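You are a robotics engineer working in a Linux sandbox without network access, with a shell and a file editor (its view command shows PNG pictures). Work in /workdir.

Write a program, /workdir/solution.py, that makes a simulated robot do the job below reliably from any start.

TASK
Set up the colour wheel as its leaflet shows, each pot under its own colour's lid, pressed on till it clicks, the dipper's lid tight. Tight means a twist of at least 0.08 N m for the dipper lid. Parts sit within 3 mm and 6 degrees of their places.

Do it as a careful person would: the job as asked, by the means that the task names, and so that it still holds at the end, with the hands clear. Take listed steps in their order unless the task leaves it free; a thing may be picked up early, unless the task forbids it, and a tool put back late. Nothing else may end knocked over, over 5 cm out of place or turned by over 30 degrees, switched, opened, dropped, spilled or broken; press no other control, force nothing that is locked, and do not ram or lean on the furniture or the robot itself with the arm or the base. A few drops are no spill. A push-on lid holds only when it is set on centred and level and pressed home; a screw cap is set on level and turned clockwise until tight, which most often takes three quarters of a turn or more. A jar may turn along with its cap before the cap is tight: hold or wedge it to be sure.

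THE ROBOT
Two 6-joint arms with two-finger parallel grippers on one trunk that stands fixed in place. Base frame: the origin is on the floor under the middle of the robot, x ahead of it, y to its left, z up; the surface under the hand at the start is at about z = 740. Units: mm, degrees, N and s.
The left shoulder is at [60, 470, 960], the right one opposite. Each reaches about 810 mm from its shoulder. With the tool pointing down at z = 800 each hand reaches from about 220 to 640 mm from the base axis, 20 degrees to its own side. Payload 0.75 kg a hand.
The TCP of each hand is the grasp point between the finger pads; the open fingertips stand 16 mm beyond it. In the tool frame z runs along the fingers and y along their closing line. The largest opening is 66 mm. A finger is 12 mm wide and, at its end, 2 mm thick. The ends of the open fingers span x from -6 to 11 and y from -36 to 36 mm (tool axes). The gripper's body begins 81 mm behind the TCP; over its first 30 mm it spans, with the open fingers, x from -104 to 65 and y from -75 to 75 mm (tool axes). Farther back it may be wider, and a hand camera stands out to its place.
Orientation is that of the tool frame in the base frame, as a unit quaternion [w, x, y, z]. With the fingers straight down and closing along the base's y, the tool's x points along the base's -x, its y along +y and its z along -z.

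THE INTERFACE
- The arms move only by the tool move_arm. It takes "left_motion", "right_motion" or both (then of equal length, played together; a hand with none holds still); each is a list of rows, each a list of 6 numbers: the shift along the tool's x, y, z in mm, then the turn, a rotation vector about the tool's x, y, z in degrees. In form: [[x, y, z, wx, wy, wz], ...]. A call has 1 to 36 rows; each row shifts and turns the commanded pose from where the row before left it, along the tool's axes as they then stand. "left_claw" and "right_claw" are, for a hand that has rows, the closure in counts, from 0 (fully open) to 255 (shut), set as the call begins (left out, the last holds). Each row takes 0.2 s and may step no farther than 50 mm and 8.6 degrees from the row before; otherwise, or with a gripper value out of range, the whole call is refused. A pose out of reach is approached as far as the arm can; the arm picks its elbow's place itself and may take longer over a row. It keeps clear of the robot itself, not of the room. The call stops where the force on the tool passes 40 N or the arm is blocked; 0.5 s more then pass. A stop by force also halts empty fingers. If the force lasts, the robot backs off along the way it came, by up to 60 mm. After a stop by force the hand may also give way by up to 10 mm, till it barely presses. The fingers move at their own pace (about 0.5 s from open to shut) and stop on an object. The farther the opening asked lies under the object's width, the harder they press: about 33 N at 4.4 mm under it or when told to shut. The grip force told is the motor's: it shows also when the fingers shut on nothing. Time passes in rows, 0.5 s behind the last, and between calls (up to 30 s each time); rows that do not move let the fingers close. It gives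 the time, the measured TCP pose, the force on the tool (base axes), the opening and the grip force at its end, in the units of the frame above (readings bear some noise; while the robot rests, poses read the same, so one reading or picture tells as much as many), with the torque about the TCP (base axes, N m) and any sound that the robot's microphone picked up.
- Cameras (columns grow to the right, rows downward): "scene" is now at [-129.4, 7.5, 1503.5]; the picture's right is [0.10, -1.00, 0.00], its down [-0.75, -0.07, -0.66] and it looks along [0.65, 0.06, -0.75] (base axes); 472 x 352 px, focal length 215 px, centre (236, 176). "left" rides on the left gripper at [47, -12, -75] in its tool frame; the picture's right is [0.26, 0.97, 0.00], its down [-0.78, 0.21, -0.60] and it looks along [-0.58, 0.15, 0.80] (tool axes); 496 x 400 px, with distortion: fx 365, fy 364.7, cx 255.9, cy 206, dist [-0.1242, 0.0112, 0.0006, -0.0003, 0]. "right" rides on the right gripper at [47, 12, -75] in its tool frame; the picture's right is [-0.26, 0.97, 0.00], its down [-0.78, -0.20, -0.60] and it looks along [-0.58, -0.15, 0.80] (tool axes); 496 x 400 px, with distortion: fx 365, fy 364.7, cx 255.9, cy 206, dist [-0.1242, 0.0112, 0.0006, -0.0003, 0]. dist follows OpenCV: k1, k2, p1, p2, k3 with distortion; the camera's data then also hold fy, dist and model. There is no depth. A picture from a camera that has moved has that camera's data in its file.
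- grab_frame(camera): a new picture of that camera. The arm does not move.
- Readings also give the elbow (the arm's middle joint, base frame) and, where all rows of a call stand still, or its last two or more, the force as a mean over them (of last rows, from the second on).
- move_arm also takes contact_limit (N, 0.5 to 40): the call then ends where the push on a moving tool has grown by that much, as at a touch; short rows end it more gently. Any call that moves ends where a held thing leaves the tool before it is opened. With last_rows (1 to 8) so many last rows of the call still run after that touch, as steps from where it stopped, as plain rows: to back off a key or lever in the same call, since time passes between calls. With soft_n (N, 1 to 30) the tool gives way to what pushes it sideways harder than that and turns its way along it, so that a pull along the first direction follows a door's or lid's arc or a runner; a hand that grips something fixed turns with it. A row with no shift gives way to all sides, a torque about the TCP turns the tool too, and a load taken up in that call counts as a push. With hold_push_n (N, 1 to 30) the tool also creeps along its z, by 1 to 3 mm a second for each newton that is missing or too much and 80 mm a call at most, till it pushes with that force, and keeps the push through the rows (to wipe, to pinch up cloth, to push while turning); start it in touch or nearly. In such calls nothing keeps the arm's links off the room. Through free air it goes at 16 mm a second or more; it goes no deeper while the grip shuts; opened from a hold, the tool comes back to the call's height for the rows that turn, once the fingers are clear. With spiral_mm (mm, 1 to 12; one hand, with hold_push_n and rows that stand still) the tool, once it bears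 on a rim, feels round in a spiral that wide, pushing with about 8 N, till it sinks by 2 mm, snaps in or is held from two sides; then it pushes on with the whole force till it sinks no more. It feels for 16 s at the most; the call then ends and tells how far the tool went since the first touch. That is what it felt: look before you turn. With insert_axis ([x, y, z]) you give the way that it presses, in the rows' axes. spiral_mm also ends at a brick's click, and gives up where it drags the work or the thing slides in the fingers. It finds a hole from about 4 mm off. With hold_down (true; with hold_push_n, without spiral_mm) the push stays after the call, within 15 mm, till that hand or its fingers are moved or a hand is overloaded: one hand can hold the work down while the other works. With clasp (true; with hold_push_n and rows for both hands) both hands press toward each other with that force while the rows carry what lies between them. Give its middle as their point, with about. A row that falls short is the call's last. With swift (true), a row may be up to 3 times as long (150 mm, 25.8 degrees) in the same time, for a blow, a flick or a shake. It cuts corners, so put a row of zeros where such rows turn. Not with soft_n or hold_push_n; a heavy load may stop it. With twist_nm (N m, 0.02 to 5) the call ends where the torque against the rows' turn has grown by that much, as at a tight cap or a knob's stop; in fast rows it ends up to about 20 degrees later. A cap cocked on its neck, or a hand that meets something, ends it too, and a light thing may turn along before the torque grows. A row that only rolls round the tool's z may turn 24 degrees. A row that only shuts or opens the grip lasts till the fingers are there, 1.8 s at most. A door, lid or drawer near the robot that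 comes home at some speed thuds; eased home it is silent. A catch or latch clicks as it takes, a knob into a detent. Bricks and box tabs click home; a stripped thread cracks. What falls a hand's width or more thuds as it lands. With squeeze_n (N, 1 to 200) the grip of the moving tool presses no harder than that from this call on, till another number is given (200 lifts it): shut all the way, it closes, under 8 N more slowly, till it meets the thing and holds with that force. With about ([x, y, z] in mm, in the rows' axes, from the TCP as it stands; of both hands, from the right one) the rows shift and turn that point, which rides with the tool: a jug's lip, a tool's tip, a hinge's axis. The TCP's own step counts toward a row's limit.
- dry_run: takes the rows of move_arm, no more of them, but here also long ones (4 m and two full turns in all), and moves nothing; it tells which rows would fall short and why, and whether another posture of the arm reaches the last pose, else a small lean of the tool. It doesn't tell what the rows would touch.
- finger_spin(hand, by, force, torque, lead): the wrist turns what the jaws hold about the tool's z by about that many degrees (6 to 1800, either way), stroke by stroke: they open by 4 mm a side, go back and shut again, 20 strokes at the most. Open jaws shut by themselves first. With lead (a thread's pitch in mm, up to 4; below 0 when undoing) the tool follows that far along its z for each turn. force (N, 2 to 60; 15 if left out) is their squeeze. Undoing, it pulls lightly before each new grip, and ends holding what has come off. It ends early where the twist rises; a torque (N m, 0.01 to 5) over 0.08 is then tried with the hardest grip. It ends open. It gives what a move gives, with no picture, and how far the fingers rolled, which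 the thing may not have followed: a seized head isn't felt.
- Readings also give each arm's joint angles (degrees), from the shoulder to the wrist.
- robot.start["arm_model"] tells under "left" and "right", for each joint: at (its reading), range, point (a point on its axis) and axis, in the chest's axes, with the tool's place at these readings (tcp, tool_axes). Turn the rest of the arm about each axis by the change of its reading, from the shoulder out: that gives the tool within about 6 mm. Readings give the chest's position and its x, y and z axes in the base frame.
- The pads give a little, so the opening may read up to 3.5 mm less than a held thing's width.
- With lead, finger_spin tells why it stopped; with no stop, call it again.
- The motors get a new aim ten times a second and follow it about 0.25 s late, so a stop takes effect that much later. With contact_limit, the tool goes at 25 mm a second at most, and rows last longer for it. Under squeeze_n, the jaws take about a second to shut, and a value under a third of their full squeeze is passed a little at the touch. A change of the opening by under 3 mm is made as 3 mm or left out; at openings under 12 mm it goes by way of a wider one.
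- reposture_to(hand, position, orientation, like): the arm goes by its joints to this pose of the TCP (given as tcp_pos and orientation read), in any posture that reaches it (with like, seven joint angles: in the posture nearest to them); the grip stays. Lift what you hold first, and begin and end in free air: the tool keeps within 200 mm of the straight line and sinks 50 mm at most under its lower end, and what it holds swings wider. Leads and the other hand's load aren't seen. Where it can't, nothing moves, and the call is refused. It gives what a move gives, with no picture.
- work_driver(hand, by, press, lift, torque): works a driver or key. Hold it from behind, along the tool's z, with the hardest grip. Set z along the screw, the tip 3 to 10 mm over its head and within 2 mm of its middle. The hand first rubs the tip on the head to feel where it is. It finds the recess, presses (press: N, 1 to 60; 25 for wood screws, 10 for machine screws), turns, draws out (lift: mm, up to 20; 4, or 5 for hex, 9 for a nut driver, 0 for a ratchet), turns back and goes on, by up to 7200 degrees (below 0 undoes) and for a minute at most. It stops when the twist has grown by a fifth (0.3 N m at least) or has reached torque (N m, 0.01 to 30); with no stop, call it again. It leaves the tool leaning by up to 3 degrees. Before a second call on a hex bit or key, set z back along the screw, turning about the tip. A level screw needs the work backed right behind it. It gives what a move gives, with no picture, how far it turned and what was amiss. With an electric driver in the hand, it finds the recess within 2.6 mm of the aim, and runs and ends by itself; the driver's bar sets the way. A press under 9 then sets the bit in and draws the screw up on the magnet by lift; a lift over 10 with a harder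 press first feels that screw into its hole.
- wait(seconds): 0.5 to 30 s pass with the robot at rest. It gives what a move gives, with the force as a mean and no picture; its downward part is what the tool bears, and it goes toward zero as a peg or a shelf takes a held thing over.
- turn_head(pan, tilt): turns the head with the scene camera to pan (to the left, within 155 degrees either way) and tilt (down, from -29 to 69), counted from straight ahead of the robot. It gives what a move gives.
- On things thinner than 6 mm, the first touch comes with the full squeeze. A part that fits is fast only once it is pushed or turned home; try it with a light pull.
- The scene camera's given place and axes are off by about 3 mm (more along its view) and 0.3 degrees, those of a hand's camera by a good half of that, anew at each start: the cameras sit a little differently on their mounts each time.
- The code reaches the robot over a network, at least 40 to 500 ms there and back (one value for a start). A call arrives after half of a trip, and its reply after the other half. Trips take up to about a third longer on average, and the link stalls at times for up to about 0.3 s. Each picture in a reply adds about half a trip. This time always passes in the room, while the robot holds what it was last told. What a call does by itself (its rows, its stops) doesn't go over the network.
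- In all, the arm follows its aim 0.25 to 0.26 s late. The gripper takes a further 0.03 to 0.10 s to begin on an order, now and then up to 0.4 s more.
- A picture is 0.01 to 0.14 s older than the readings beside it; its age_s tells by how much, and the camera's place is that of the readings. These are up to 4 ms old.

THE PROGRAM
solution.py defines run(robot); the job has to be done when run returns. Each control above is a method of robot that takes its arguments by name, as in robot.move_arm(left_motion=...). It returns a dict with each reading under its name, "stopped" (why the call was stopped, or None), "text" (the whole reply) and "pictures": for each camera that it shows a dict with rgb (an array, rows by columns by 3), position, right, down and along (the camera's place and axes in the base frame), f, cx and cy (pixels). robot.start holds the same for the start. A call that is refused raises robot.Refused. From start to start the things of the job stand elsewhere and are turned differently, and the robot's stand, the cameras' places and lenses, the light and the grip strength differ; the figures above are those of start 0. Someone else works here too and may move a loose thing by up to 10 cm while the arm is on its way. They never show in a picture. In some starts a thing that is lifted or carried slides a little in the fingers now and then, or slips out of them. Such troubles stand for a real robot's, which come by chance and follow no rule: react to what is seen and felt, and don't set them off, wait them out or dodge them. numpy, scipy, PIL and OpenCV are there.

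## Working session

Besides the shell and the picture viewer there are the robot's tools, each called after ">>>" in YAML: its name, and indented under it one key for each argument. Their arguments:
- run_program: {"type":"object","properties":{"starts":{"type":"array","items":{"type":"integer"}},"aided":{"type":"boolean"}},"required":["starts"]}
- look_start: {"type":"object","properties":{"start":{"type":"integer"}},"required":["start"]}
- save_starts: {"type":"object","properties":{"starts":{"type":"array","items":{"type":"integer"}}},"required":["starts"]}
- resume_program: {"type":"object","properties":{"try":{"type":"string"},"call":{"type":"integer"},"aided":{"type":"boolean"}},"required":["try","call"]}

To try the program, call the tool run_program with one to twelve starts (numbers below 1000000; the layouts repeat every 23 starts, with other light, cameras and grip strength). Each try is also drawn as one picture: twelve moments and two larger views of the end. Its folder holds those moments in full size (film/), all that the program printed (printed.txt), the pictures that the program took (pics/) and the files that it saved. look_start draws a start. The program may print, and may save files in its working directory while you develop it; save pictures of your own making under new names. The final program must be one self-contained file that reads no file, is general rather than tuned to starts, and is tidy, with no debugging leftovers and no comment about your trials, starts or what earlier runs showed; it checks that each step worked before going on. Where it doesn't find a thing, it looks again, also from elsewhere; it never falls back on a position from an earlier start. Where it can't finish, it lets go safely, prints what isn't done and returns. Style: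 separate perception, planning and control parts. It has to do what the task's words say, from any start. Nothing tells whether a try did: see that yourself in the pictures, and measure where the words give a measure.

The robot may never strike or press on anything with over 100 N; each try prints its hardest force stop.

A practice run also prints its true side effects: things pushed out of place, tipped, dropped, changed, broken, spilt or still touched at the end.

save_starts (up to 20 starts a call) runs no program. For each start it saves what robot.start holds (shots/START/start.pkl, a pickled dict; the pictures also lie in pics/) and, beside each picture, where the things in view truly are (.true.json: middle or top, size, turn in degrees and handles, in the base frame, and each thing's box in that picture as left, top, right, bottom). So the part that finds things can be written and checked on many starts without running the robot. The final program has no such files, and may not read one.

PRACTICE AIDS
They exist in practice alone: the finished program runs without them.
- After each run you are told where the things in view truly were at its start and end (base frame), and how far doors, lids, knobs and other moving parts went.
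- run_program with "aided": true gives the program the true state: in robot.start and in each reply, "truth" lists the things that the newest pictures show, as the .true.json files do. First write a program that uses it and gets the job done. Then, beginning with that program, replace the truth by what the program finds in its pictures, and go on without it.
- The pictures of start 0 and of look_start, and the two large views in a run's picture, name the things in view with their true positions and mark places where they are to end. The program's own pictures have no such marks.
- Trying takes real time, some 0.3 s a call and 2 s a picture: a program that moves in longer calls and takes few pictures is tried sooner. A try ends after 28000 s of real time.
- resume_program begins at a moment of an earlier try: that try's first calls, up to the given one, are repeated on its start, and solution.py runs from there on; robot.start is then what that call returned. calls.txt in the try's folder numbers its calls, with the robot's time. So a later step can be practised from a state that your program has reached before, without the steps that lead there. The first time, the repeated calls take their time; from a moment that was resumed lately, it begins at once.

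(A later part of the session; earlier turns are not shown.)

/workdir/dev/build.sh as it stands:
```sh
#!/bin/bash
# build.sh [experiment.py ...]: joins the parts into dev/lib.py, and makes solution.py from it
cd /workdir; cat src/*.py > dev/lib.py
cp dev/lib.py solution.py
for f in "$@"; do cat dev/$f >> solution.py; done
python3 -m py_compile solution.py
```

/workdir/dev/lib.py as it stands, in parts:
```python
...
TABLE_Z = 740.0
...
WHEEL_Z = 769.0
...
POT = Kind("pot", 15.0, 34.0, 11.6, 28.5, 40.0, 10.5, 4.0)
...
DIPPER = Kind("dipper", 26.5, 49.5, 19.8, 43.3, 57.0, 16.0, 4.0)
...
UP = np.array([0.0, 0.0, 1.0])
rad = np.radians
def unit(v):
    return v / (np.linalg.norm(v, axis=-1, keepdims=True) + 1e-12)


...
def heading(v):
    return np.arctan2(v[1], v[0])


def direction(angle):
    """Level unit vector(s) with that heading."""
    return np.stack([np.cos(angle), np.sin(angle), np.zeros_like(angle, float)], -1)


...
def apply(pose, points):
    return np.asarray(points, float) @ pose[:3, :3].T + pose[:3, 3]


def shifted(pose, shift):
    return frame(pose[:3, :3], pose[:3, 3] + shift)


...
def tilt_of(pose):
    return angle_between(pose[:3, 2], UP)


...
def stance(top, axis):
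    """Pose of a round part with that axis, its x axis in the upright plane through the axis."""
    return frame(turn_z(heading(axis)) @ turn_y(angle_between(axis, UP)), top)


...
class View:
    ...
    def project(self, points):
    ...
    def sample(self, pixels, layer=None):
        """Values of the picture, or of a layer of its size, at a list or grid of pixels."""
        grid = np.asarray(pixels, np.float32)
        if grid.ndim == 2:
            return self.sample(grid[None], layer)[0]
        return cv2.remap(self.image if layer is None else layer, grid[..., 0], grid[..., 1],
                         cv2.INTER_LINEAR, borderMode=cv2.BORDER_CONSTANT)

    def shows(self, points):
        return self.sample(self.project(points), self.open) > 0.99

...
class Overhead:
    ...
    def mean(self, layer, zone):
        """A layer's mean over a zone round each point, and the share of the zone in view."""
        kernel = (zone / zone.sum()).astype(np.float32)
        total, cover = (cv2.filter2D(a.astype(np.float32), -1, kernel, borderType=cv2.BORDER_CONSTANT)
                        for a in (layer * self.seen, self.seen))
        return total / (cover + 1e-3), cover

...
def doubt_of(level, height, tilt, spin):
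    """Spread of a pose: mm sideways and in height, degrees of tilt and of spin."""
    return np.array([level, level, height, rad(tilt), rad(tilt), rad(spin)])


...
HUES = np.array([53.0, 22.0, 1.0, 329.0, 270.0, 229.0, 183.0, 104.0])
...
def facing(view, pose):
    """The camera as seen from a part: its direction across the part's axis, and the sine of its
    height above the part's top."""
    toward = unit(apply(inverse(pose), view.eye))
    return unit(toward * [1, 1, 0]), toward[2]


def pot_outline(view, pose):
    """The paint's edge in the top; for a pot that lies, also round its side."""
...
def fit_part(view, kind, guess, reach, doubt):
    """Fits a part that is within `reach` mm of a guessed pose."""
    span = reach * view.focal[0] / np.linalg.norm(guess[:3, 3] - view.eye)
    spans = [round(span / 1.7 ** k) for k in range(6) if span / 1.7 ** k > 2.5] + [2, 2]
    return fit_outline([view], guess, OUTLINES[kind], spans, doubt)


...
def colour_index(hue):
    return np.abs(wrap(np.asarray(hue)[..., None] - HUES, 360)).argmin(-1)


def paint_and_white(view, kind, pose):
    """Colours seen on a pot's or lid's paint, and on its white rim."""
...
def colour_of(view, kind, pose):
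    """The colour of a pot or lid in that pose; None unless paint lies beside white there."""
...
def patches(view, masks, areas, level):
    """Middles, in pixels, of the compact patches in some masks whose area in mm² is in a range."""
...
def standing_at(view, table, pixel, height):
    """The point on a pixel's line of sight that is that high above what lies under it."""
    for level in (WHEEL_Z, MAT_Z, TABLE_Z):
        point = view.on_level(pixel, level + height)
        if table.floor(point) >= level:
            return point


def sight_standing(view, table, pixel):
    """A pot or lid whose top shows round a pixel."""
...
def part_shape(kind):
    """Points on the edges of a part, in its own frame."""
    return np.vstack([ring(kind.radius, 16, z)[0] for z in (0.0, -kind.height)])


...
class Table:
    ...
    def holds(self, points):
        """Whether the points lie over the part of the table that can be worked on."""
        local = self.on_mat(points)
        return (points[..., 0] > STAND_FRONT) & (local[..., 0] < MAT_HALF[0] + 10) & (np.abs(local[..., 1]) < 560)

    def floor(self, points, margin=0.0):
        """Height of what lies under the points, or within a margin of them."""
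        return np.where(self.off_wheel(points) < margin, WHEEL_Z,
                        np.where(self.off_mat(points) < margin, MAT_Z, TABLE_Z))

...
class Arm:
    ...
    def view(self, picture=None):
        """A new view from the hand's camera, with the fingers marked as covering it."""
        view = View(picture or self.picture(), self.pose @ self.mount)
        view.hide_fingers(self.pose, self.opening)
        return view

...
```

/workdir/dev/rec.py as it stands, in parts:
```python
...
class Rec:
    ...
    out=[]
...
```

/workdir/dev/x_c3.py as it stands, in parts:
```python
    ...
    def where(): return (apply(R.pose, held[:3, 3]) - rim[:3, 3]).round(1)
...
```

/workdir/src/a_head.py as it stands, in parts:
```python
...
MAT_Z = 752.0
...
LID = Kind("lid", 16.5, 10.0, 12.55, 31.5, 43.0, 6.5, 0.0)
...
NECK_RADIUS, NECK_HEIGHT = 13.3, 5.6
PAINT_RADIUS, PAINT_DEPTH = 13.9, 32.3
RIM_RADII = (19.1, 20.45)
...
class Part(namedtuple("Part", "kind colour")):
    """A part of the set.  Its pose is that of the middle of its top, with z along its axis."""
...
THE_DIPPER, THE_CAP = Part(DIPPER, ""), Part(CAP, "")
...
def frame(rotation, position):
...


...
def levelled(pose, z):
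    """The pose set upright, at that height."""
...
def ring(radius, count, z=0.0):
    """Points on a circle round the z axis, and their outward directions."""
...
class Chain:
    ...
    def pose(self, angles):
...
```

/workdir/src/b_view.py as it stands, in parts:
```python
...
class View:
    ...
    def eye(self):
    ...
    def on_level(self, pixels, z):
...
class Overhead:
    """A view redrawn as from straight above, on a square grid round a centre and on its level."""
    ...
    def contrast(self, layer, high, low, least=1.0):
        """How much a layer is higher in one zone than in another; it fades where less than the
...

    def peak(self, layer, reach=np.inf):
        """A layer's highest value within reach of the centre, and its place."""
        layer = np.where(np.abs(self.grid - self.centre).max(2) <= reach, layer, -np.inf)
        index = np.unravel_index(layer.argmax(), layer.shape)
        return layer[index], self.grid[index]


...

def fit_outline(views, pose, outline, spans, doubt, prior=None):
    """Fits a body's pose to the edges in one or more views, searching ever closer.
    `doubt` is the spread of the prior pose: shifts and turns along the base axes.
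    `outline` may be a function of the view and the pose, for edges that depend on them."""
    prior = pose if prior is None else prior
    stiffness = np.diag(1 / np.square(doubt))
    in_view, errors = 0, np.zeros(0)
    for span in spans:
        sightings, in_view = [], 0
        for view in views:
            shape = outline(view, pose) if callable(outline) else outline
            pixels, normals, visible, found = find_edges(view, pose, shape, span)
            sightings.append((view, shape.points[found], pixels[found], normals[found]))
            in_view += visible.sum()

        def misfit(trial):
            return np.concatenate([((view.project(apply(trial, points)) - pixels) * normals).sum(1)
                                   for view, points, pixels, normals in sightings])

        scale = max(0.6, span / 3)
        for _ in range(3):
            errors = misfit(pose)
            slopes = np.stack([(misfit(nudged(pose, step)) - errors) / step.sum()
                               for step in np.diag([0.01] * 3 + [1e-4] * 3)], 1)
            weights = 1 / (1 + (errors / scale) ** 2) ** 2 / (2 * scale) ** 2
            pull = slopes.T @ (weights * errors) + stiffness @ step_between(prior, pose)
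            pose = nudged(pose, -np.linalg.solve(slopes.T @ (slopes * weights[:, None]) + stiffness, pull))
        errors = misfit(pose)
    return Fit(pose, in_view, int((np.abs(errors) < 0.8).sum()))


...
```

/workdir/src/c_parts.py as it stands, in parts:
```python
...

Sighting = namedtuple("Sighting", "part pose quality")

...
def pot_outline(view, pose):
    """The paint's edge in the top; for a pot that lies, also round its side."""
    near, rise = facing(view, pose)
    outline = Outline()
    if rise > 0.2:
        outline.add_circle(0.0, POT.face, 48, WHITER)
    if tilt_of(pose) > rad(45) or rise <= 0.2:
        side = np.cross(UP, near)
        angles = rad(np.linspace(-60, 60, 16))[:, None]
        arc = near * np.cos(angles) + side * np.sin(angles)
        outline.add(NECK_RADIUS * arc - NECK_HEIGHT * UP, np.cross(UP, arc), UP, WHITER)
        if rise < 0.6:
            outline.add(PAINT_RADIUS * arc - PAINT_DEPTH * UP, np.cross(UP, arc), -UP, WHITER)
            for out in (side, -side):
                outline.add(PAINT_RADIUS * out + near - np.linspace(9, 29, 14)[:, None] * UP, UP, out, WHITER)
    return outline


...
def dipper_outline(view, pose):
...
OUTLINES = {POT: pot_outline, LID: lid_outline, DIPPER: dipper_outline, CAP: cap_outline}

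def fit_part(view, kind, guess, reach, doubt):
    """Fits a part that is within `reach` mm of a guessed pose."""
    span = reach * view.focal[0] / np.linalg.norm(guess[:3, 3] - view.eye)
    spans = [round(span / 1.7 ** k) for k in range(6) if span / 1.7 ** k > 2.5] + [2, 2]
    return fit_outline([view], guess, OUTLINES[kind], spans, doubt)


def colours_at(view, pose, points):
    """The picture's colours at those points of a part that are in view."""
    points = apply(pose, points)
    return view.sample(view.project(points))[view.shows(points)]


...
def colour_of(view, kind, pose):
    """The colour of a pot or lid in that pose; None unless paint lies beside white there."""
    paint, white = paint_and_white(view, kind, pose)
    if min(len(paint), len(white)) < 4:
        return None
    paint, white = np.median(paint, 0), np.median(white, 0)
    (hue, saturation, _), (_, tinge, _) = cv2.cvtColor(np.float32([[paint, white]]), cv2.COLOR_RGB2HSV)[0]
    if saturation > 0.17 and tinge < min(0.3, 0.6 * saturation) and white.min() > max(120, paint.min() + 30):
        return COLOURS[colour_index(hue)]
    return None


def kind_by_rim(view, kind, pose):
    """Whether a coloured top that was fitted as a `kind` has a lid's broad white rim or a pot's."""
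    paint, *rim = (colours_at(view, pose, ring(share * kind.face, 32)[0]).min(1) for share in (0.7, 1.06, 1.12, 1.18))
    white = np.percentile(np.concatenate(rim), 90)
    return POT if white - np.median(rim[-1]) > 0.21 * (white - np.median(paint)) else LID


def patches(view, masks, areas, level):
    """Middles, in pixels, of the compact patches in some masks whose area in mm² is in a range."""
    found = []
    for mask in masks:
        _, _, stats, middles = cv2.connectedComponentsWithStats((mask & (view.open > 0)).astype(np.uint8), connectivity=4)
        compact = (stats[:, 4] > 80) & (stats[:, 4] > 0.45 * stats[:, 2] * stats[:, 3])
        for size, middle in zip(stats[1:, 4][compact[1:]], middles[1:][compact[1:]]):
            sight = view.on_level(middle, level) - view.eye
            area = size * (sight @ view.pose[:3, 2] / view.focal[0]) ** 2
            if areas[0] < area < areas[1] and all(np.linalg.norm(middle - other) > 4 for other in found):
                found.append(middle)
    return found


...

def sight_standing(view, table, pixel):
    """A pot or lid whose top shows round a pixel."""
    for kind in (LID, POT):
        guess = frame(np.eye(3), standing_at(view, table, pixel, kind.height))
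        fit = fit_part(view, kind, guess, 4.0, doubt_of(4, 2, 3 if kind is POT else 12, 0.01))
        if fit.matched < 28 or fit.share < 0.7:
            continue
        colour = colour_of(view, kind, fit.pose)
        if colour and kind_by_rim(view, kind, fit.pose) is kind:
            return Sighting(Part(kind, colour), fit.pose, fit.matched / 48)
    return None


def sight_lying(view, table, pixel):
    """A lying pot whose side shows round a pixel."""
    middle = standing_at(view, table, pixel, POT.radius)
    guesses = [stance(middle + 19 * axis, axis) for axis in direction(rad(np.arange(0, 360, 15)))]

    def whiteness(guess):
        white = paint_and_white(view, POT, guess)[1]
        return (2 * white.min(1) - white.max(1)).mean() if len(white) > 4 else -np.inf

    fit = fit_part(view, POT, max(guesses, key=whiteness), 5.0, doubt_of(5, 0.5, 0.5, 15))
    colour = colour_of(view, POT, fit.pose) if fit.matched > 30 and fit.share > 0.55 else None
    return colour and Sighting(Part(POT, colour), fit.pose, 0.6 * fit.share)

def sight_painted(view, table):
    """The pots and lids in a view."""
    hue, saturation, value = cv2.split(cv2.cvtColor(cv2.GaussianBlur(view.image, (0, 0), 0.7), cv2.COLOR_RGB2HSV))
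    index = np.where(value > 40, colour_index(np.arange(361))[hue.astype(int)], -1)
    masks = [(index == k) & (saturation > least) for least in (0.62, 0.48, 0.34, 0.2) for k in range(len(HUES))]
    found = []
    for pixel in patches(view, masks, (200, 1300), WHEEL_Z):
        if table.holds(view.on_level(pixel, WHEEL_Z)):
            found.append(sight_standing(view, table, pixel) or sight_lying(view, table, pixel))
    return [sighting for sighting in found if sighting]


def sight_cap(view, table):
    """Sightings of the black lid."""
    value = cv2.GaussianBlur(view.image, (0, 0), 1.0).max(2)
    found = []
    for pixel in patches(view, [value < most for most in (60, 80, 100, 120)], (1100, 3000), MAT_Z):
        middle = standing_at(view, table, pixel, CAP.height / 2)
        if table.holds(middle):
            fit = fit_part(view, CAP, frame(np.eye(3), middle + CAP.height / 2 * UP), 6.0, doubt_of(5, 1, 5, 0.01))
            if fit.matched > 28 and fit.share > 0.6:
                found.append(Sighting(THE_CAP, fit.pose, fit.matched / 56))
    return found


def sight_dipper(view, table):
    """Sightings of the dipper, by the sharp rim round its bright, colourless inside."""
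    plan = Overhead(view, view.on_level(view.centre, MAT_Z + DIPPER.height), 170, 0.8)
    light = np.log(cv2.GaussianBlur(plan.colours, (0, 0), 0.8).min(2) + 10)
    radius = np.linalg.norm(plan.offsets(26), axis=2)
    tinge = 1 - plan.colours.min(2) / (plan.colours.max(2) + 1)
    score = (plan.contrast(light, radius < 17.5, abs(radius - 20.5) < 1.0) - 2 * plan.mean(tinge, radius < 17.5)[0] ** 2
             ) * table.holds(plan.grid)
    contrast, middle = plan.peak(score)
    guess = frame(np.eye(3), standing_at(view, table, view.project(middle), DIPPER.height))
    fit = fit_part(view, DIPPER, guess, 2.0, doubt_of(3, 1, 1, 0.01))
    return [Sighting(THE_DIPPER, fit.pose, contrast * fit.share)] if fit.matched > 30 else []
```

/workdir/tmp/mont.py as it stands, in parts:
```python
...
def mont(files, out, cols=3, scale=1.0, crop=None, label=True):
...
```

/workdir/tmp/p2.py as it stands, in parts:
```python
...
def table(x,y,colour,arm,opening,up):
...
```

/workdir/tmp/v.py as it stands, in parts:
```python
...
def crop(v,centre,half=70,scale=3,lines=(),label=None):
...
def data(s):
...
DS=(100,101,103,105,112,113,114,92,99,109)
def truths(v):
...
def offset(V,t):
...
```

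View /workdir/tmp/a.png

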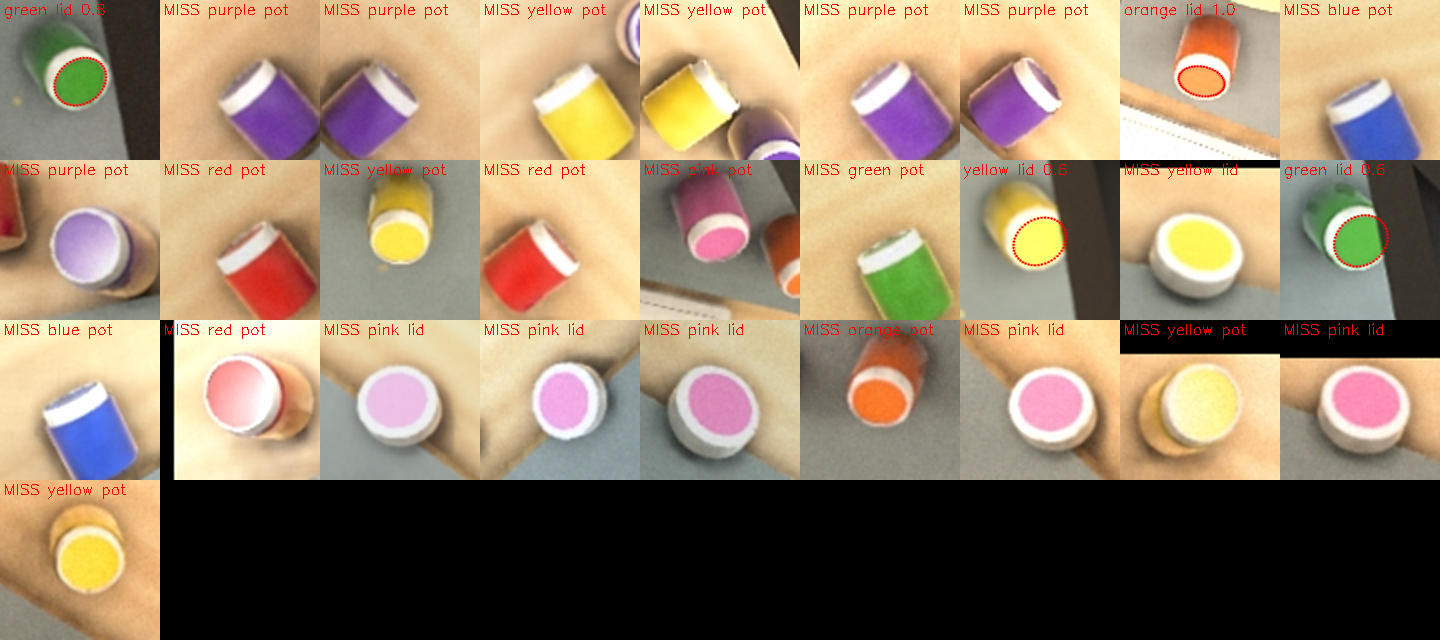

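```bash
cd /workdir && cat > tmp/f3.py <<'E'
from v import *
ims=[]
for s in DS:
    V,t,D=data(s); off=offset(V,t)
    for v in V:
        if v.tag!='survey': continue
        for p,tp in truths(v).items():
            tp=shifted(tp,off); c=apply(tp,[0,0,-19])
            if p.kind is POT and tilt_of(tp)>1 and v.shows(apply(tp,part_shape(POT))).all():
                px=v.project(c); middle=standing_at(v,t,px,15)
                guesses = [stance(middle + 19 * axis, axis) for axis in direction(rad(np.arange(0, 360, 15)))]
                def whiteness(guess):
                    white = paint_and_white(v, POT, guess)[1]
                    return (2 * white.min(1) - white.max(1)).mean() if len(white) > 4 else -np.inf
                g=max(guesses,key=whiteness)
                f=fit_part(v,POT,g,5.0,doubt_of(5,.5,.5,15))
                print(s,str(p),round(np.degrees(heading(g[:3,2]))),f.matched,f.in_view,colour_of(v,POT,f.pose),round(facing(v,f.pose)[1],2),sight_standing(v,t,px))
                ims.append(crop(v,c,40,3,[apply(f.pose,pot_outline(v,f.pose).points)]))
mont(ims[:18],'tmp/a.png',6)
E
python3 tmp/f3.py
```

```text
100 purple pot 180 31 60 purple 0.19 None
100 purple pot 180 39 60 purple 0.19 None
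101 blue pot 180 40 60 blue 0.1 None
101 green pot 180 50 60 green 0.15 None
101 yellow pot 180 30 60 yellow 0.12 None
101 blue pot 180 53 60 blue 0.09 None
101 yellow pot 180 35 60 yellow 0.13 None
103 purple pot 180 48 108 purple 0.21 None
103 purple pot 165 80 108 purple 0.22 None
105 blue pot -165 45 60 blue 0.17 None
105 red pot 180 44 60 red 0.16 None
105 red pot 180 52 60 red 0.17 None
112 green pot 180 42 60 green 0.15 None
113 purple pot 180 45 60 purple 0.14 None
113 purple pot 180 45 60 purple 0.15 None
114 blue pot 150 15 60 blue 0.08 None
```

View /workdir/tmp/a.png

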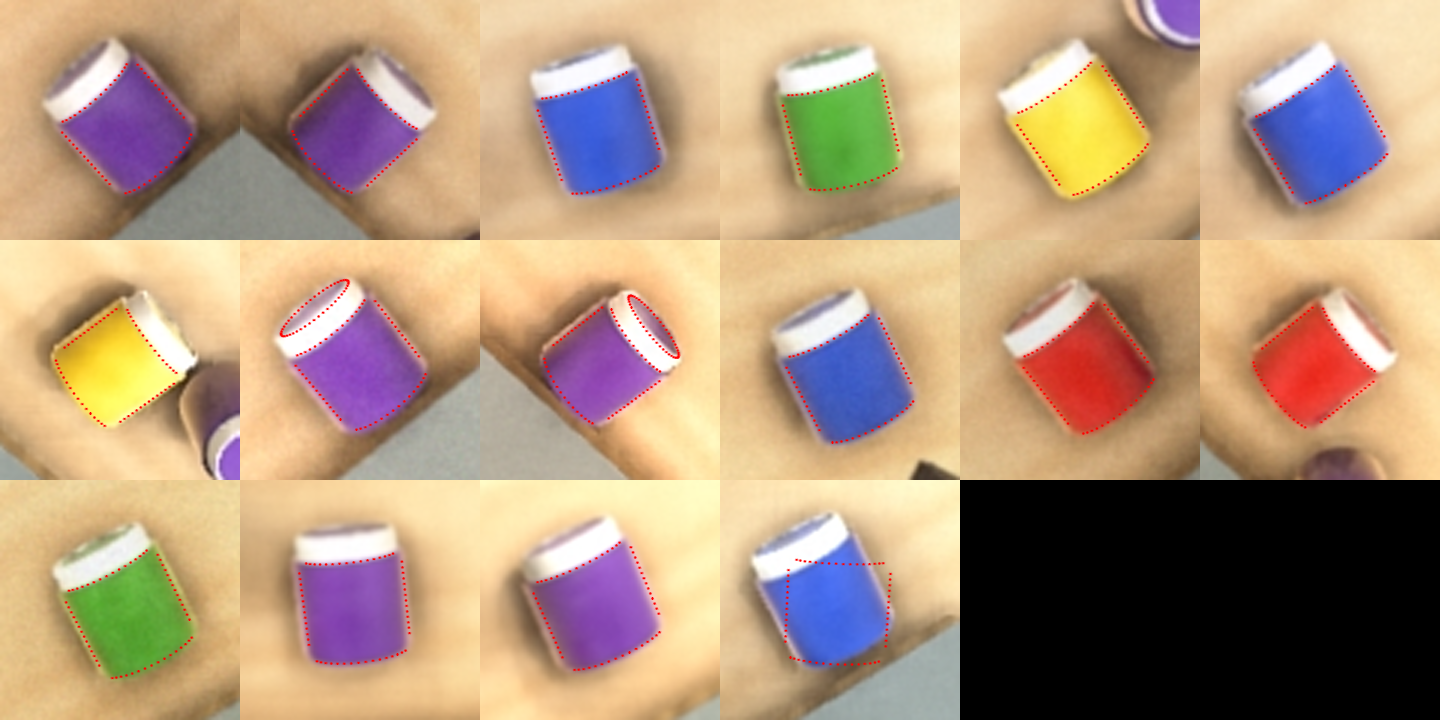

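```bash
cd /workdir && python3 - <<'E'
p='src/b_view.py'; s=open(p).read()
s=s.replace("def fit_outline(views, pose, outline, spans, doubt, prior=None):","def fit_outline(views, pose, outline, spans, doubt, prior=None, slack=0.8):")
s=s.replace('''    `outline` may be a function of the view and the pose, for edges that depend on them."""''','''    `outline` may be a function of the view and the pose, for edges that depend on them.
    An edge within `slack` pixels of its place counts as a match."""''')
s=s.replace("scale = max(0.6, span / 3)","scale = max(0.75 * slack, span / 3)").replace("(np.abs(errors) < 0.8).sum()","(np.abs(errors) < slack).sum()")
open(p,'w').write(s)
p='src/a_head.py'; s=open(p).read()
s=s.replace("PAINT_RADIUS, PAINT_DEPTH = 13.9, 32.3","PAINT_RADIUS, PAINT_DEPTH = 13.6, 32.0")
open(p,'w').write(s)
p='src/c_parts.py'; s=open(p).read()
s=s.replace("if rise > 0.2:\n","if rise > 0.3:\n").replace("or rise <= 0.2:","or rise <= 0.3:")
a=s.index('def fit_part'); b=s.index('def colours_at')
s=s[:a]+'''def fit_part(views, kind, guess, reach, doubt):
    """Fits a part that is within `reach` mm of a guessed pose."""
    scale = max(view.focal[0] / np.linalg.norm(guess[:3, 3] - view.eye) for view in views)
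    spans = [round(reach * scale / 1.7 ** k) for k in range(6) if reach * scale / 1.7 ** k > 3] + [3, 2]
    slack = scale * (1.0 if kind is POT and tilt_of(guess) > rad(45) else 0.35)
    return fit_outline(views, guess, OUTLINES[kind], spans, doubt, slack=max(0.8, slack))


def fit_resting(views, table, kind, guess, reach):
    """Fits a part that stands or lies on what is under it, or leans over the edge of that."""
    if tilt_of(guess) > rad(60):
        return fit_part(views, kind, guess, reach, doubt_of(reach, 0.5, 0.5, 15))
    levels = table.floor(guess[:3, 3] + ring(kind.radius + 3, 12)[0])
    if np.ptp(levels) > 0:
        leaning = fit_part(views, kind, guess, reach, doubt_of(reach, 8, 25, 0.01))
        if tilt_of(leaning.pose) > rad(10):
            return leaning
        guess = leaning.pose
    level = min(levels, key=lambda z: abs(z + kind.height - guess[2, 3]))
    return fit_part(views, kind, levelled(guess, level + kind.height), reach, doubt_of(reach, 0.5, 0.3, 0.01))


'''+s[b:]
a=s.index('def kind_by_rim'); b=s.index('def patches')
s=s[:a]+'''def kind_by_rim(view, pose, face):
    """Whether a coloured top of that radius has a lid's broad white rim or a pot's narrow one."""
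    paint, *rim = (colours_at(view, pose, ring(share * face, 32)[0]).min(1) for share in (0.7, 1.06, 1.12, 1.18))
    white = np.percentile(np.concatenate(rim), 90)
    return POT if white - np.median(rim[-1]) > 0.21 * (white - np.median(paint)) else LID


'''+s[b:]
a=s.index('def sight_standing'); b=s.index('def sight_painted')
s=s[:a]+'''def sight_standing(view, table, pixel):
    """A pot or lid whose top shows round a pixel."""
    top = fit_part([view], LID, frame(np.eye(3), view.on_level(pixel, MAT_Z + 10)), 4.0, doubt_of(20, 20, 15, 0.01))
    if top.in_view < 44 or top.share < 0.65:
        return None
    kind = kind_by_rim(view, top.pose, LID.face)
    guess = frame(np.eye(3), standing_at(view, table, view.project(top.pose[:3, 3]), kind.height))
    fit = fit_resting([view], table, kind, guess, 3.0)
    colour = colour_of(view, kind, fit.pose) if fit.share > 0.6 else None
    return colour and Sighting(Part(kind, colour), view, fit.pose, fit.share)


def sight_lying(view, table, pixel):
    """A lying pot whose side shows round a pixel."""
    middle = standing_at(view, table, pixel, POT.radius)
    guesses = [stance(middle + 19 * axis, axis) for axis in direction(rad(np.arange(0, 360, 15)))]
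    whites = [paint_and_white(view, POT, guess)[1] for guess in guesses]
    whiteness = [(2 * white.min(1) - white.max(1)).mean() if len(white) else 0.0 for white in whites]
    fit = fit_resting([view], table, POT, guesses[gaussian_filter1d(whiteness, 1.5, mode="wrap").argmax()], 5.0)
    colour = colour_of(view, POT, fit.pose) if fit.matched > 36 and fit.share > 0.65 else None
    return colour and Sighting(Part(POT, colour), view, fit.pose, 0.6 * fit.share)


'''+s[b:]
s=s.replace('"part pose quality"','"part view pose quality"').replace("Sighting(THE_CAP, fit","Sighting(THE_CAP, view, fit").replace("Sighting(THE_DIPPER, fit","Sighting(THE_DIPPER, view, fit").replace("fit_part(view, ","fit_part([view], ")
open(p,'w').write(s)
E
dev/build.sh; python3 tmp/f1.py
```

```text
100 2.4s [3, 2, 4, 1, 2, 2, 4, 1, 3, 2, 2, 4, 2, 7, 2, 2]
101 2.5s [4, 2, 2, 0, 0, 3, 1, 2, 3, 0, 4, 5, 2, 3, 1, 4]
103 2.6s [5, 3, 2, 2, 1, 4, 3, 0, 4, 2, 2, 3, 3, 4, 3, 2]
105 2.7s [3, 0, 3, 3, 2, 2, 0, 3, '-', '-', 1, 5, 2, 4, 2, 2]
112 2.7s [4, 2, 4, 3, 0, 4, 3, 3, 3, 3, 3, 4, 1, 3, 2, 3]
113 2.5s [3, 2, 3, 2, 3, 2, 3, 1, '-', '-', 4, 5, 0, 4, 3, 2]
114 2.3s [5, 3, 4, 3, 1, 4, 0, 2, 4, 3, 3, 5, 1, 4, 2, 2]
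92 2.3s [3, 3, 2, 2, 1, 3, 3, 3, '-', 4, 3, 4, 1, 4, 2, 1]
99 2.5s [2, 3, 2, 1, 2, 2, 4, 3, '-', '-', 2, 2, 2, 2, 3, 2]
109 2.6s [3, 3, 4, 1, 3, 4, 3, 4, '-', '-', 2, 3, 3, 4, 4, 2]
Counter({True: 404, 'miss': 29, None: 27, False: 7}) 36
[[ 1.13  0.74  0.04  0.02]
 [ 3.49  2.38  0.09  0.04]
 [ 4.83  5.75  7.19 44.8 ]]
```

View /workdir/tmp/a.png

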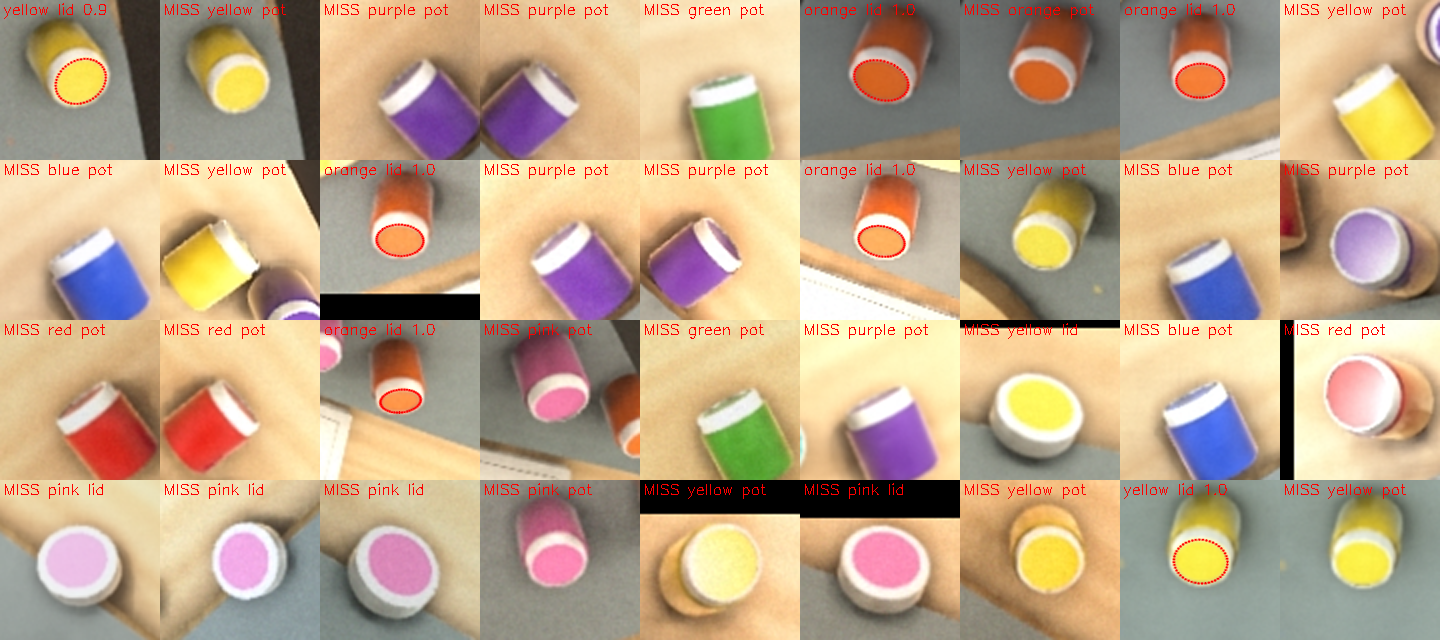

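```bash
cd /workdir && cat > tmp/f3.py <<'E'
from v import *
ims=[]
for s in DS:
    V,t,D=data(s); off=offset(V,t)
    for v in V:
        if v.tag!='survey': continue
        for p,tp in truths(v).items():
            tp=shifted(tp,off); c=apply(tp,[0,0,-19 if p.kind is POT else 0])
            if tilt_of(tp)>0.1 and v.shows(apply(tp,part_shape(p.kind))).all():
                hue, saturation, value = cv2.split(cv2.cvtColor(cv2.GaussianBlur(v.image, (0, 0), 0.7), cv2.COLOR_RGB2HSV))
                index = np.where(value > 40, colour_index(np.arange(361))[hue.astype(int)], -1)
                masks = [(index == k) & (saturation > least) for least in (0.62, 0.48, 0.34, 0.2) for k in range(len(HUES))]
                P=[q for q in patches(v, masks, (200, 1300), WHEEL_Z) if np.linalg.norm(q-v.project(c))<15]
                print(s,str(p),round(np.degrees(tilt_of(tp))),tp[:3,3]-off,[(q-v.project(c)).round() for q in P],[(sight_standing(v,t,q) or [0])[-1] for q in P],[(sight_lying(v,t,q) or [0])[-1] for q in P])
                if p.kind is LID:
                    for q in P[:1]:
                        top = fit_part([v], LID, frame(np.eye(3), v.on_level(q, MAT_Z + 10)), 4.0, doubt_of(20, 20, 15, 0.01)); print('   ',top.matched,top.in_view,top.pose[:3,3]-tp[:3,3],top.pose[:3,2],kind_by_rim(v,top.pose,LID.face).name)
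E
python3 tmp/f3.py
```

```text
100 purple pot 90 [351.  56. 755.] [array([4., 4.])] [0] [0]
100 purple pot 90 [351.  56. 755.] [array([-3.,  6.])] [0] [0]
100 orange lid 27 [ 381.73 -440.    756.46] [array([ 3., -1.])] [np.float64(1.0)] [0]
    48 48 [-1.83  1.45 -1.01] [-0.44 -0.01  0.9 ] lid
100 orange lid 27 [ 381.73 -440.    756.46] [array([ 2., -2.])] [np.float64(1.0)] [0]
    48 48 [-0.7   1.74 -1.46] [0.02 0.19 0.98] lid
101 blue pot 90 [331. 238. 755.] [array([-2.,  5.])] [0] [np.float64(0.57)]
101 green pot 90 [348. 330. 755.] [array([-4.,  6.]), array([0., 5.])] [0, 0] [0, 0]
101 yellow pot 90 [336. 124. 755.] [array([2., 5.])] [0] [0]
101 blue pot 90 [331. 238. 755.] [array([0., 5.])] [0] [0]
101 yellow pot 90 [336. 124. 755.] [array([-7., -1.]), array([-3.,  3.])] [0, 0] [0, 0]
103 purple pot 90 [350. 130. 755.] [array([0., 4.])] [0] [0]
103 purple pot 90 [350. 130. 755.] [array([-0.,  4.])] [0] [0]
105 blue pot 90 [317. 379. 755.] [array([3., 7.])] [0] [0]
105 red pot 90 [330. 115. 755.] [array([3., 4.])] [0] [0]
105 red pot 90 [330. 115. 755.] [array([-3.,  3.])] [0] [0]
112 green pot 90 [335. 219. 755.] [array([4., 6.])] [0] [0]
113 purple pot 90 [342. 351. 755.] [array([-3.,  4.])] [0] [np.float64(0.6)]
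113 purple pot 90 [342. 351. 755.] [array([1., 3.])] [0] [0]
113 yellow lid 35 [ 390.13 -220.    757.1 ] [array([1., 0.])] [0] [0]
    15 48 [-2.59  3.88  4.85] [-0.19  0.04  0.98] pot
113 yellow lid 35 [ 390.13 -220.    757.1 ] [array([-0.,  1.])] [np.float64(1.0)] [0]
    37 48 [ 3.11 -1.92 -6.86] [-0.07  0.23  0.97] lid
113 yellow lid 35 [ 390.13 -220.    757.1 ] [array([-1.,  2.])] [np.float64(1.0)] [0]
    48 48 [ 3.7   0.58 -3.73] [ 0.   -0.34  0.94] lid
113 yellow lid 35 [ 390.13 -220.    757.1 ] [array([-1.,  2.])] [0] [0]
    28 48 [ 0.02 -1.19  6.09] [-0.23 -0.    0.97] pot
114 blue pot 90 [348. 228. 755.] [array([-4.,  2.])] [0] [0]
114 pink lid 30 [ 383.5  -291.    756.33] [array([-2.,  3.])] [0] [0]
    29 48 [-0.94 -0.91  3.33] [-0.35 -0.01  0.94] lid
114 pink lid 30 [ 383.5  -291.    756.33] [] [] []
114 pink lid 30 [ 383.5  -291.    756.33] [array([-3.,  2.])] [np.float64(0.9375)] [0]
    48 48 [ 1.85 -1.97  1.4 ] [-0.03  0.    1.  ] lid
92 pink lid 35 [385.13 -81.   757.1 ] [array([ 1., -0.])] [0] [0]
    26 48 [0.53 0.95 0.47] [-0.25  0.03  0.97] lid
92 pink lid 35 [385.13 -81.   757.1 ] [array([-1.,  2.])] [0] [0]
    31 48 [-0.69 -0.24  6.14] [-0.08 -0.06  1.  ] pot
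92 pink lid 35 [385.13 -81.   757.1 ] [array([-0.,  1.])] [np.float64(0.7291666666666666)] [0]
    48 48 [0.65 0.37 1.38] [-0.   -0.15  0.99] lid
99 pink lid 32 [ 390.35 -202.    757.24] [array([5., 1.])] [np.float64(1.0)] [0]
    48 48 [-0.98  1.21 -4.22] [-0.47  0.01  0.88] lid
99 pink lid 32 [ 390.35 -202.    757.24] [array([ 2., -0.])] [0] [0]
    25 48 [-2.39  1.6   4.54] [-0.14 -0.01  0.99] lid
99 pink lid 32 [ 390.35 -202.    757.24] [array([ 4., -0.])] [np.float64(0.75)] [0]
    48 48 [-2.23  2.98  0.17] [-0.05  0.04  1.  ] lid
```

```bash
cd /workdir && python3 - <<'E'
p='src/c_parts.py'; s=open(p).read()
a=s.index('def fit_resting'); b=s.index('def colours_at')
s=s[:a]+'''def fit_resting(views, kind, guess, reach):
    """Fits a part that stands, lies or leans about as guessed."""
    if tilt_of(guess) > rad(60):
        return fit_part(views, kind, guess, reach, doubt_of(reach, 0.5, 0.5, 15))
    return fit_part(views, kind, guess, reach, doubt_of(reach, *((3, 6) if tilt_of(guess) > rad(8) else (0.5, 0.3)), 0.01))


def ways_to_rest(view, table, kind, pixel):
    """The poses in which a part's top could show round a pixel: upright or, for a lid, leaning
    down from an edge."""
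    ways = []
    for level in (WHEEL_Z, MAT_Z, TABLE_Z):
        top = view.on_level(pixel, level + kind.height)
        if table.floor(top, 4.0) >= level >= table.floor(top, kind.radius - 6):
            ways.append(frame(np.eye(3), top))
    points, outward = ring(kind.radius + 4, 24)
    levels = table.floor(view.on_level(pixel, MAT_Z + kind.height / 2) + points)
    if kind.height < kind.radius and np.ptp(levels) > 0:
        downhill = unit((levels.mean() - levels) @ outward)
        ways.append(stance(view.on_level(pixel, levels.min() + kind.height + kind.radius / 2.3), UP + 0.6 * downhill))
    return ways


'''+s[b:]
s=s.replace("white - np.median(rim[-1]) > 0.21 * (white - np.median(paint))","white - np.percentile(rim[-1], 35) > 0.26 * (white - np.median(paint))")
a=s.index('def sight_standing'); b=s.index('def sight_painted')
s=s[:a]+'''def sight_standing(view, table, pixel):
    """Sightings of a pot or lid whose top shows round a pixel."""
    found = []
    for kind in (POT, LID):
        for guess in ways_to_rest(view, table, kind, pixel):
            fit = fit_resting([view], kind, guess, 4.0)
            colour = colour_of(view, kind, fit.pose) if fit.in_view > 42 and fit.share > 0.65 else None
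            if colour and kind_by_rim(view, fit.pose, kind.face) is kind:
                found.append(Sighting(Part(kind, colour), view, fit.pose, fit.share))
    return found


def sight_lying(view, table, pixel):
    """Sightings of a lying pot whose side shows round a pixel."""
    middle = standing_at(view, table, pixel, POT.radius)
    axes = direction(rad(np.arange(0, 360, 5)))
    around = view.sample(view.project(middle + 8 * UP + np.arange(12.0, 22.0)[:, None, None] * axes))
    whiteness = (2 * around.min(2) - around.max(2)).max(0)
    axis = axes[gaussian_filter1d(whiteness, 4, mode="wrap").argmax()]
    fit = fit_resting([view], POT, stance(middle + 22 * axis, axis), 5.0)
    colour = colour_of(view, POT, fit.pose) if fit.matched > 36 and fit.share > 0.65 else None
    return [Sighting(Part(POT, colour), view, fit.pose, 0.6 * fit.share)] if colour else []


'''+s[b:]
s=s.replace("found.append(sight_standing(view, table, pixel) or sight_lying(view, table, pixel))\n    return [sighting for sighting in found if sighting]","found += sight_standing(view, table, pixel) or sight_lying(view, table, pixel)\n    return found")
open(p,'w').write(s)
E
dev/build.sh; python3 tmp/f1.py
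```

```text
100 2.9s [3, 2, 4, 1, 2, 2, 1, 2, 3, 2, 2, 4, 2, 7, 2, 2]
101 2.8s [4, 2, 4, 2, 2, 3, 3, 2, 3, 0, 4, 5, 2, 3, 1, 4]
103 2.9s [5, 3, 4, 2, 1, 4, 3, 4, 4, 2, 2, 3, 3, 4, 3, 2]
105 3.2s [2, 2, 4, 3, 2, 2, 1, 3, '-', '-', 1, 5, 2, 3, 2, 2]
112 3.0s [3, 2, 4, 2, 1, 4, 3, 3, 3, 3, 3, 4, 1, 3, 2, 3]
113 2.8s [2, 2, 3, 2, 3, 2, 3, 2, '-', '-', 4, 5, 0, 4, 3, 4]
114 2.7s [4, 3, 4, 2, 1, 4, 1, 2, 4, 3, 3, 5, 3, 4, 2, 2]
92 2.6s [3, 3, 2, 2, 1, 3, 3, 3, '-', 4, 3, 4, 3, 4, 2, 1]
99 2.9s [2, 3, 2, 1, 2, 2, 4, 3, '-', '-', 2, 2, 4, 2, 3, 2]
109 3.0s [4, 2, 4, 2, 4, 4, 3, 4, '-', '-', 2, 3, 3, 3, 4, 2]
Counter({True: 427, None: 29, 'miss': 14, False: 2}) 16
[[ 1.14  0.75  0.04  0.02]
 [ 3.48  2.57  0.09  1.56]
 [ 4.83  5.84  4.9  35.  ]]
```

View /workdir/tmp/a.png

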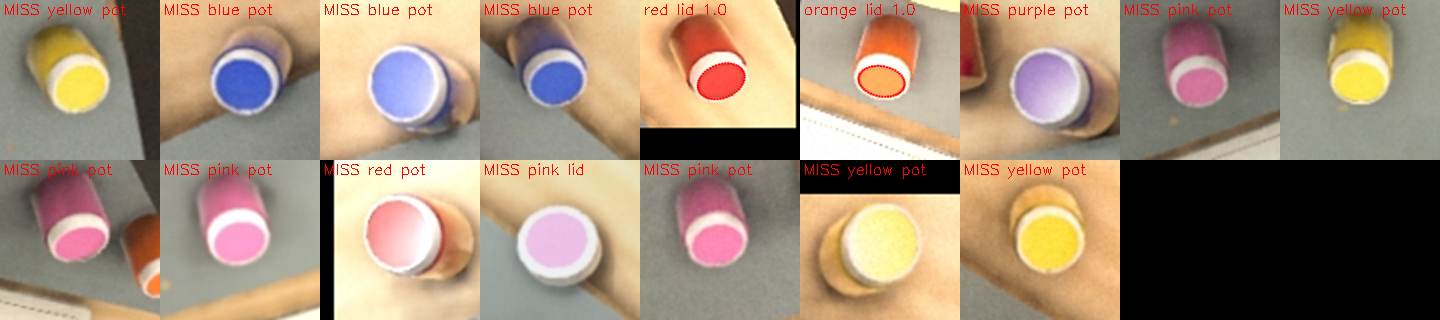

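```bash
cd /workdir && python3 - <<'E'
p='src/c_parts.py'; s=open(p).read()
s=s.replace("paint, white = np.median(paint, 0), np.median(white, 0)","paint, white = np.median(paint, 0), white[white.min(1).argsort()[-len(white) // 3]]")
s=s.replace("saturation > 0.17 and","saturation > 0.14 and").replace("(0.62, 0.48, 0.34, 0.2)","(0.62, 0.48, 0.34, 0.22, 0.13)")
s=s.replace("table.floor(top, kind.radius - 6)","table.floor(top, kind.radius - 10)")
open(p,'w').write(s)
E
dev/build.sh; python3 tmp/f1.py | tail -4; cat > tmp/f4.py <<'E'
from v import *
import time
ims=[]
for s in DS:
    V,t,D=data(s); off=offset(V,t); S=[v for v in V if v.tag=='survey']; T={}
    for v in S: T.update(truths(v))
    t0=time.time(); good=[]; bad=[]; caps=[]
    for v in S:
        tp=shifted(T[THE_DIPPER],off); ok=False
        for f in sight_dipper(v,t):
            e=f.pose[:3,3]-tp[:3,3]
            if np.linalg.norm(e)<6: good.append((round(float(f.quality),2),e[:2].round(1).tolist())); ok=True
            else:
                bad.append(round(float(f.quality),2))
                if f.quality>0.1: ims.append(crop(v,f.pose[:3,3],50,1.6,[apply(f.pose,dipper_outline(v,f.pose).points)],'%.2f'%f.quality))
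        if not ok and v.shows(apply(tp,ring(22,12)[0])).all() and np.linalg.norm(tp[:3,3]-v.eye)<370: ims.append(crop(v,tp[:3,3],50,1.6,label='MISS'))
        caps+=[(f.pose[:2,3].round().astype(int).tolist(),round(float(f.quality),2)) for f in sight_cap(v,t)]
    print(s,'%.1f'%(time.time()-t0),good,bad); print('    ',caps)
mont(ims[:54],'tmp/b.png',9)
E
python3 tmp/f4.py
```

```text
Counter({True: 436, None: 29, 'miss': 9, False: 2}) 11
[[ 1.14  0.75  0.04  0.02]
 [ 3.47  2.57  0.09  1.57]
 [ 4.83  5.84  6.43 35.  ]]
100 2.2 [(0.29, [2.3, -0.9]), (0.32, [1.6, -1.3])] []
     [([588, -339], 0.62), ([589, -339], 0.68), ([588, -338], 0.8)]
101 2.1 [] [0.14, 0.1]
     [([596, -409], 0.73), ([596, -409], 0.93)]
103 2.0 [(0.17, [-2.5, -0.2]), (0.3, [-2.2, -0.0])] []
     [([644, -377], 0.88), ([641, -377], 0.91), ([642, -378], 0.77)]
105 2.0 [(0.23, [3.2, 0.5])] []
     [([560, -326], 0.93), ([559, -327], 0.7)]
112 1.9 [(0.37, [2.2, -0.6])] [0.18]
     [([652, -470], 0.88), ([653, -472], 0.98), ([653, -472], 0.79)]
113 1.7 [] [0.07]
     [([667, -248], 1.02), ([668, -247], 0.8), ([669, -248], 0.98), ([668, -247], 0.88)]
114 1.7 [] [0.13, 0.2, 0.13]
     [([665, -401], 0.84), ([667, -399], 0.68), ([666, -401], 1.0)]
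92 1.8 [(0.21, [0.4, -0.9]), (0.27, [1.8, -1.0])] [0.09]
     [([657, -234], 1.0), ([656, -233], 0.95), ([656, -232], 0.96), ([656, -233], 0.93)]
99 2.2 [] [0.11, 0.07]
     [([589, -392], 0.71), ([589, -393], 0.98)]
109 2.2 [(0.24, [1.2, -0.4]), (0.27, [1.8, -0.8])] []
     [([604, -333], 0.8), ([603, -333], 0.89)]
```

View /workdir/tmp/b.png

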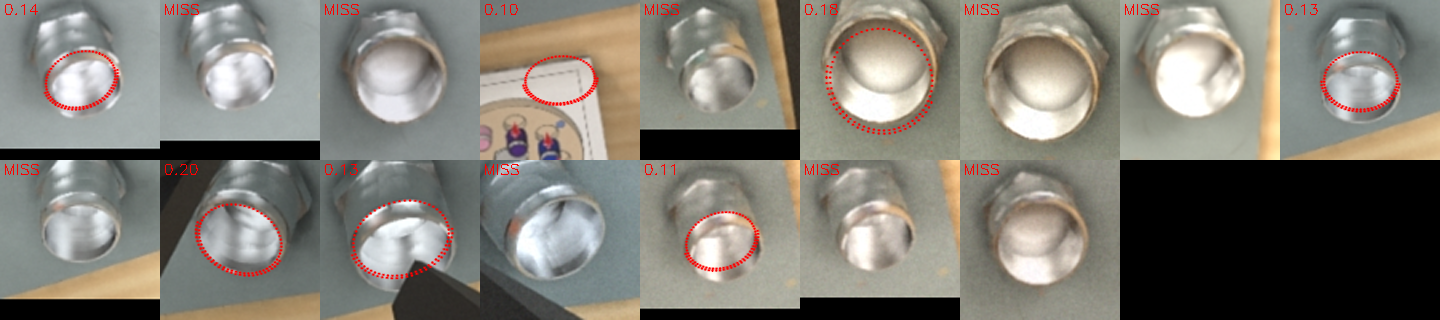

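```bash
cd /workdir && python3 - <<'E'
p='src/b_view.py'; s=open(p).read()
s=s.replace('''    def peak(self, layer''','''    def roundness(self, inner, outer):
        """How well edges run along a ring round each point, from -1 to 1."""
        colours = cv2.GaussianBlur(np.log(self.colours + 10), (0, 0), 0.7)
        slope = np.gradient(colours, axis=0) + 1j * np.gradient(colours, axis=1)
        edges = (slope ** 2).sum(2) / ((np.abs(slope) ** 2).sum(2) + 0.003) * cv2.erode(self.seen, np.ones((7, 7)))
        offsets = self.offsets(outer) @ [1, 1j, 0]
        zone = (np.abs(offsets) > inner) & (np.abs(offsets) < outer)
        kernel = zone * np.exp(2j * np.angle(offsets)) / zone.sum()
        return sum(cv2.filter2D(part(edges).astype(np.float32), -1, part(kernel).astype(np.float32),
                                borderType=cv2.BORDER_CONSTANT) for part in (np.real, np.imag))

    def peak(self, layer''')
open(p,'w').write(s)
p='src/c_parts.py'; s=open(p).read()
a=s.index('def sight_dipper')
s=s[:a]+'''def sight_dipper(view, table):
    """Sightings of the dipper, by the round rim about its bright inside."""
    plan = Overhead(view, view.on_level(view.centre, MAT_Z + DIPPER.height), 170, 0.6)
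    radius = np.linalg.norm(plan.offsets(30), axis=2)
    brighter = plan.contrast(np.log(plan.colours.min(2) + 10), radius < 17, abs(radius - 25) < 4, 0.7)
    score, middle = plan.peak(plan.roundness(18.2, 20.6) * np.clip(0.8 + 4 * brighter, 0, 1) * table.holds(plan.grid))
    guess = frame(np.eye(3), standing_at(view, table, view.project(middle), DIPPER.height))
    fit = fit_resting([view], DIPPER, guess, 1.0)
    return [Sighting(THE_DIPPER, view, fit.pose, score)] if score > 0.1 else []
'''
open(p,'w').write(s)
E
dev/build.sh; sed -i 's/if f.quality>0.1:/if f.quality>0.25:/; s/; print(.    .,caps)//' tmp/f4.py;  python3 tmp/f4.py
```

```text
100 3.0 [(0.71, [2.4, -0.9]), (0.51, [2.2, -1.7]), (0.67, [1.7, -1.2])] [0.23, 0.26, 0.27, 0.24, 0.33, 0.2, 0.25, 0.38, 0.38, 0.4, 0.22, 0.23]
101 3.0 [(0.42, [0.4, -1.2]), (0.71, [0.5, -0.4]), (0.37, [0.9, 0.0])] [0.34, 0.32, 0.24, 0.29, 0.31, 0.23, 0.26, 0.28, 0.36, 0.22, 0.35, 0.2]
103 2.9 [(0.64, [-1.6, 1.2]), (0.7, [-2.1, -0.1])] [0.18, 0.3, 0.36, 0.26, 0.34, 0.27, 0.29, 0.27, 0.33, 0.33, 0.21, 0.26, 0.21]
105 3.1 [(0.73, [2.5, 0.6]), (0.59, [3.1, 0.8])] [0.29, 0.29, 0.27, 0.26, 0.3, 0.33, 0.29, 0.25, 0.25, 0.28, 0.2, 0.24, 0.19]
112 2.7 [(0.75, [2.2, -0.6]), (0.71, [2.9, -0.9])] [0.19, 0.3, 0.29, 0.25, 0.27, 0.32, 0.23, 0.25, 0.29, 0.34, 0.22, 0.32, 0.25]
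113 2.9 [(0.33, [-1.8, -1.8]), (0.73, [-2.0, -1.4]), (0.59, [-1.5, -1.2])] [0.34, 0.29, 0.28, 0.3, 0.3, 0.25, 0.28, 0.28, 0.31, 0.28, 0.19, 0.15]
114 2.8 [(0.55, [-5.0, 1.2]), (0.49, [-3.2, 1.3])] [0.22, 0.48, 0.31, 0.28, 0.39, 0.35, 0.27, 0.23, 0.26, 0.35, 0.14, 0.17, 0.18]
92 2.8 [(0.65, [0.6, -0.7]), (0.7, [1.5, -1.0]), (0.59, [-0.4, -1.1])] [0.19, 0.31, 0.26, 0.38, 0.29, 0.27, 0.32, 0.3, 0.3, 0.3, 0.21, 0.24]
99 2.8 [(0.38, [1.1, -1.7]), (0.69, [1.7, -0.0]), (0.4, [4.1, 1.9])] [0.37, 0.3, 0.25, 0.22, 0.27, 0.2, 0.25, 0.28, 0.27, 0.2, 0.21, 0.27]
109 2.7 [(0.67, [1.3, -0.2]), (0.74, [1.2, -0.6]), (0.35, [0.6, -1.2])] [0.29, 0.26, 0.27, 0.32, 0.28, 0.21, 0.26, 0.35, 0.36, 0.17, 0.25, 0.15]
```

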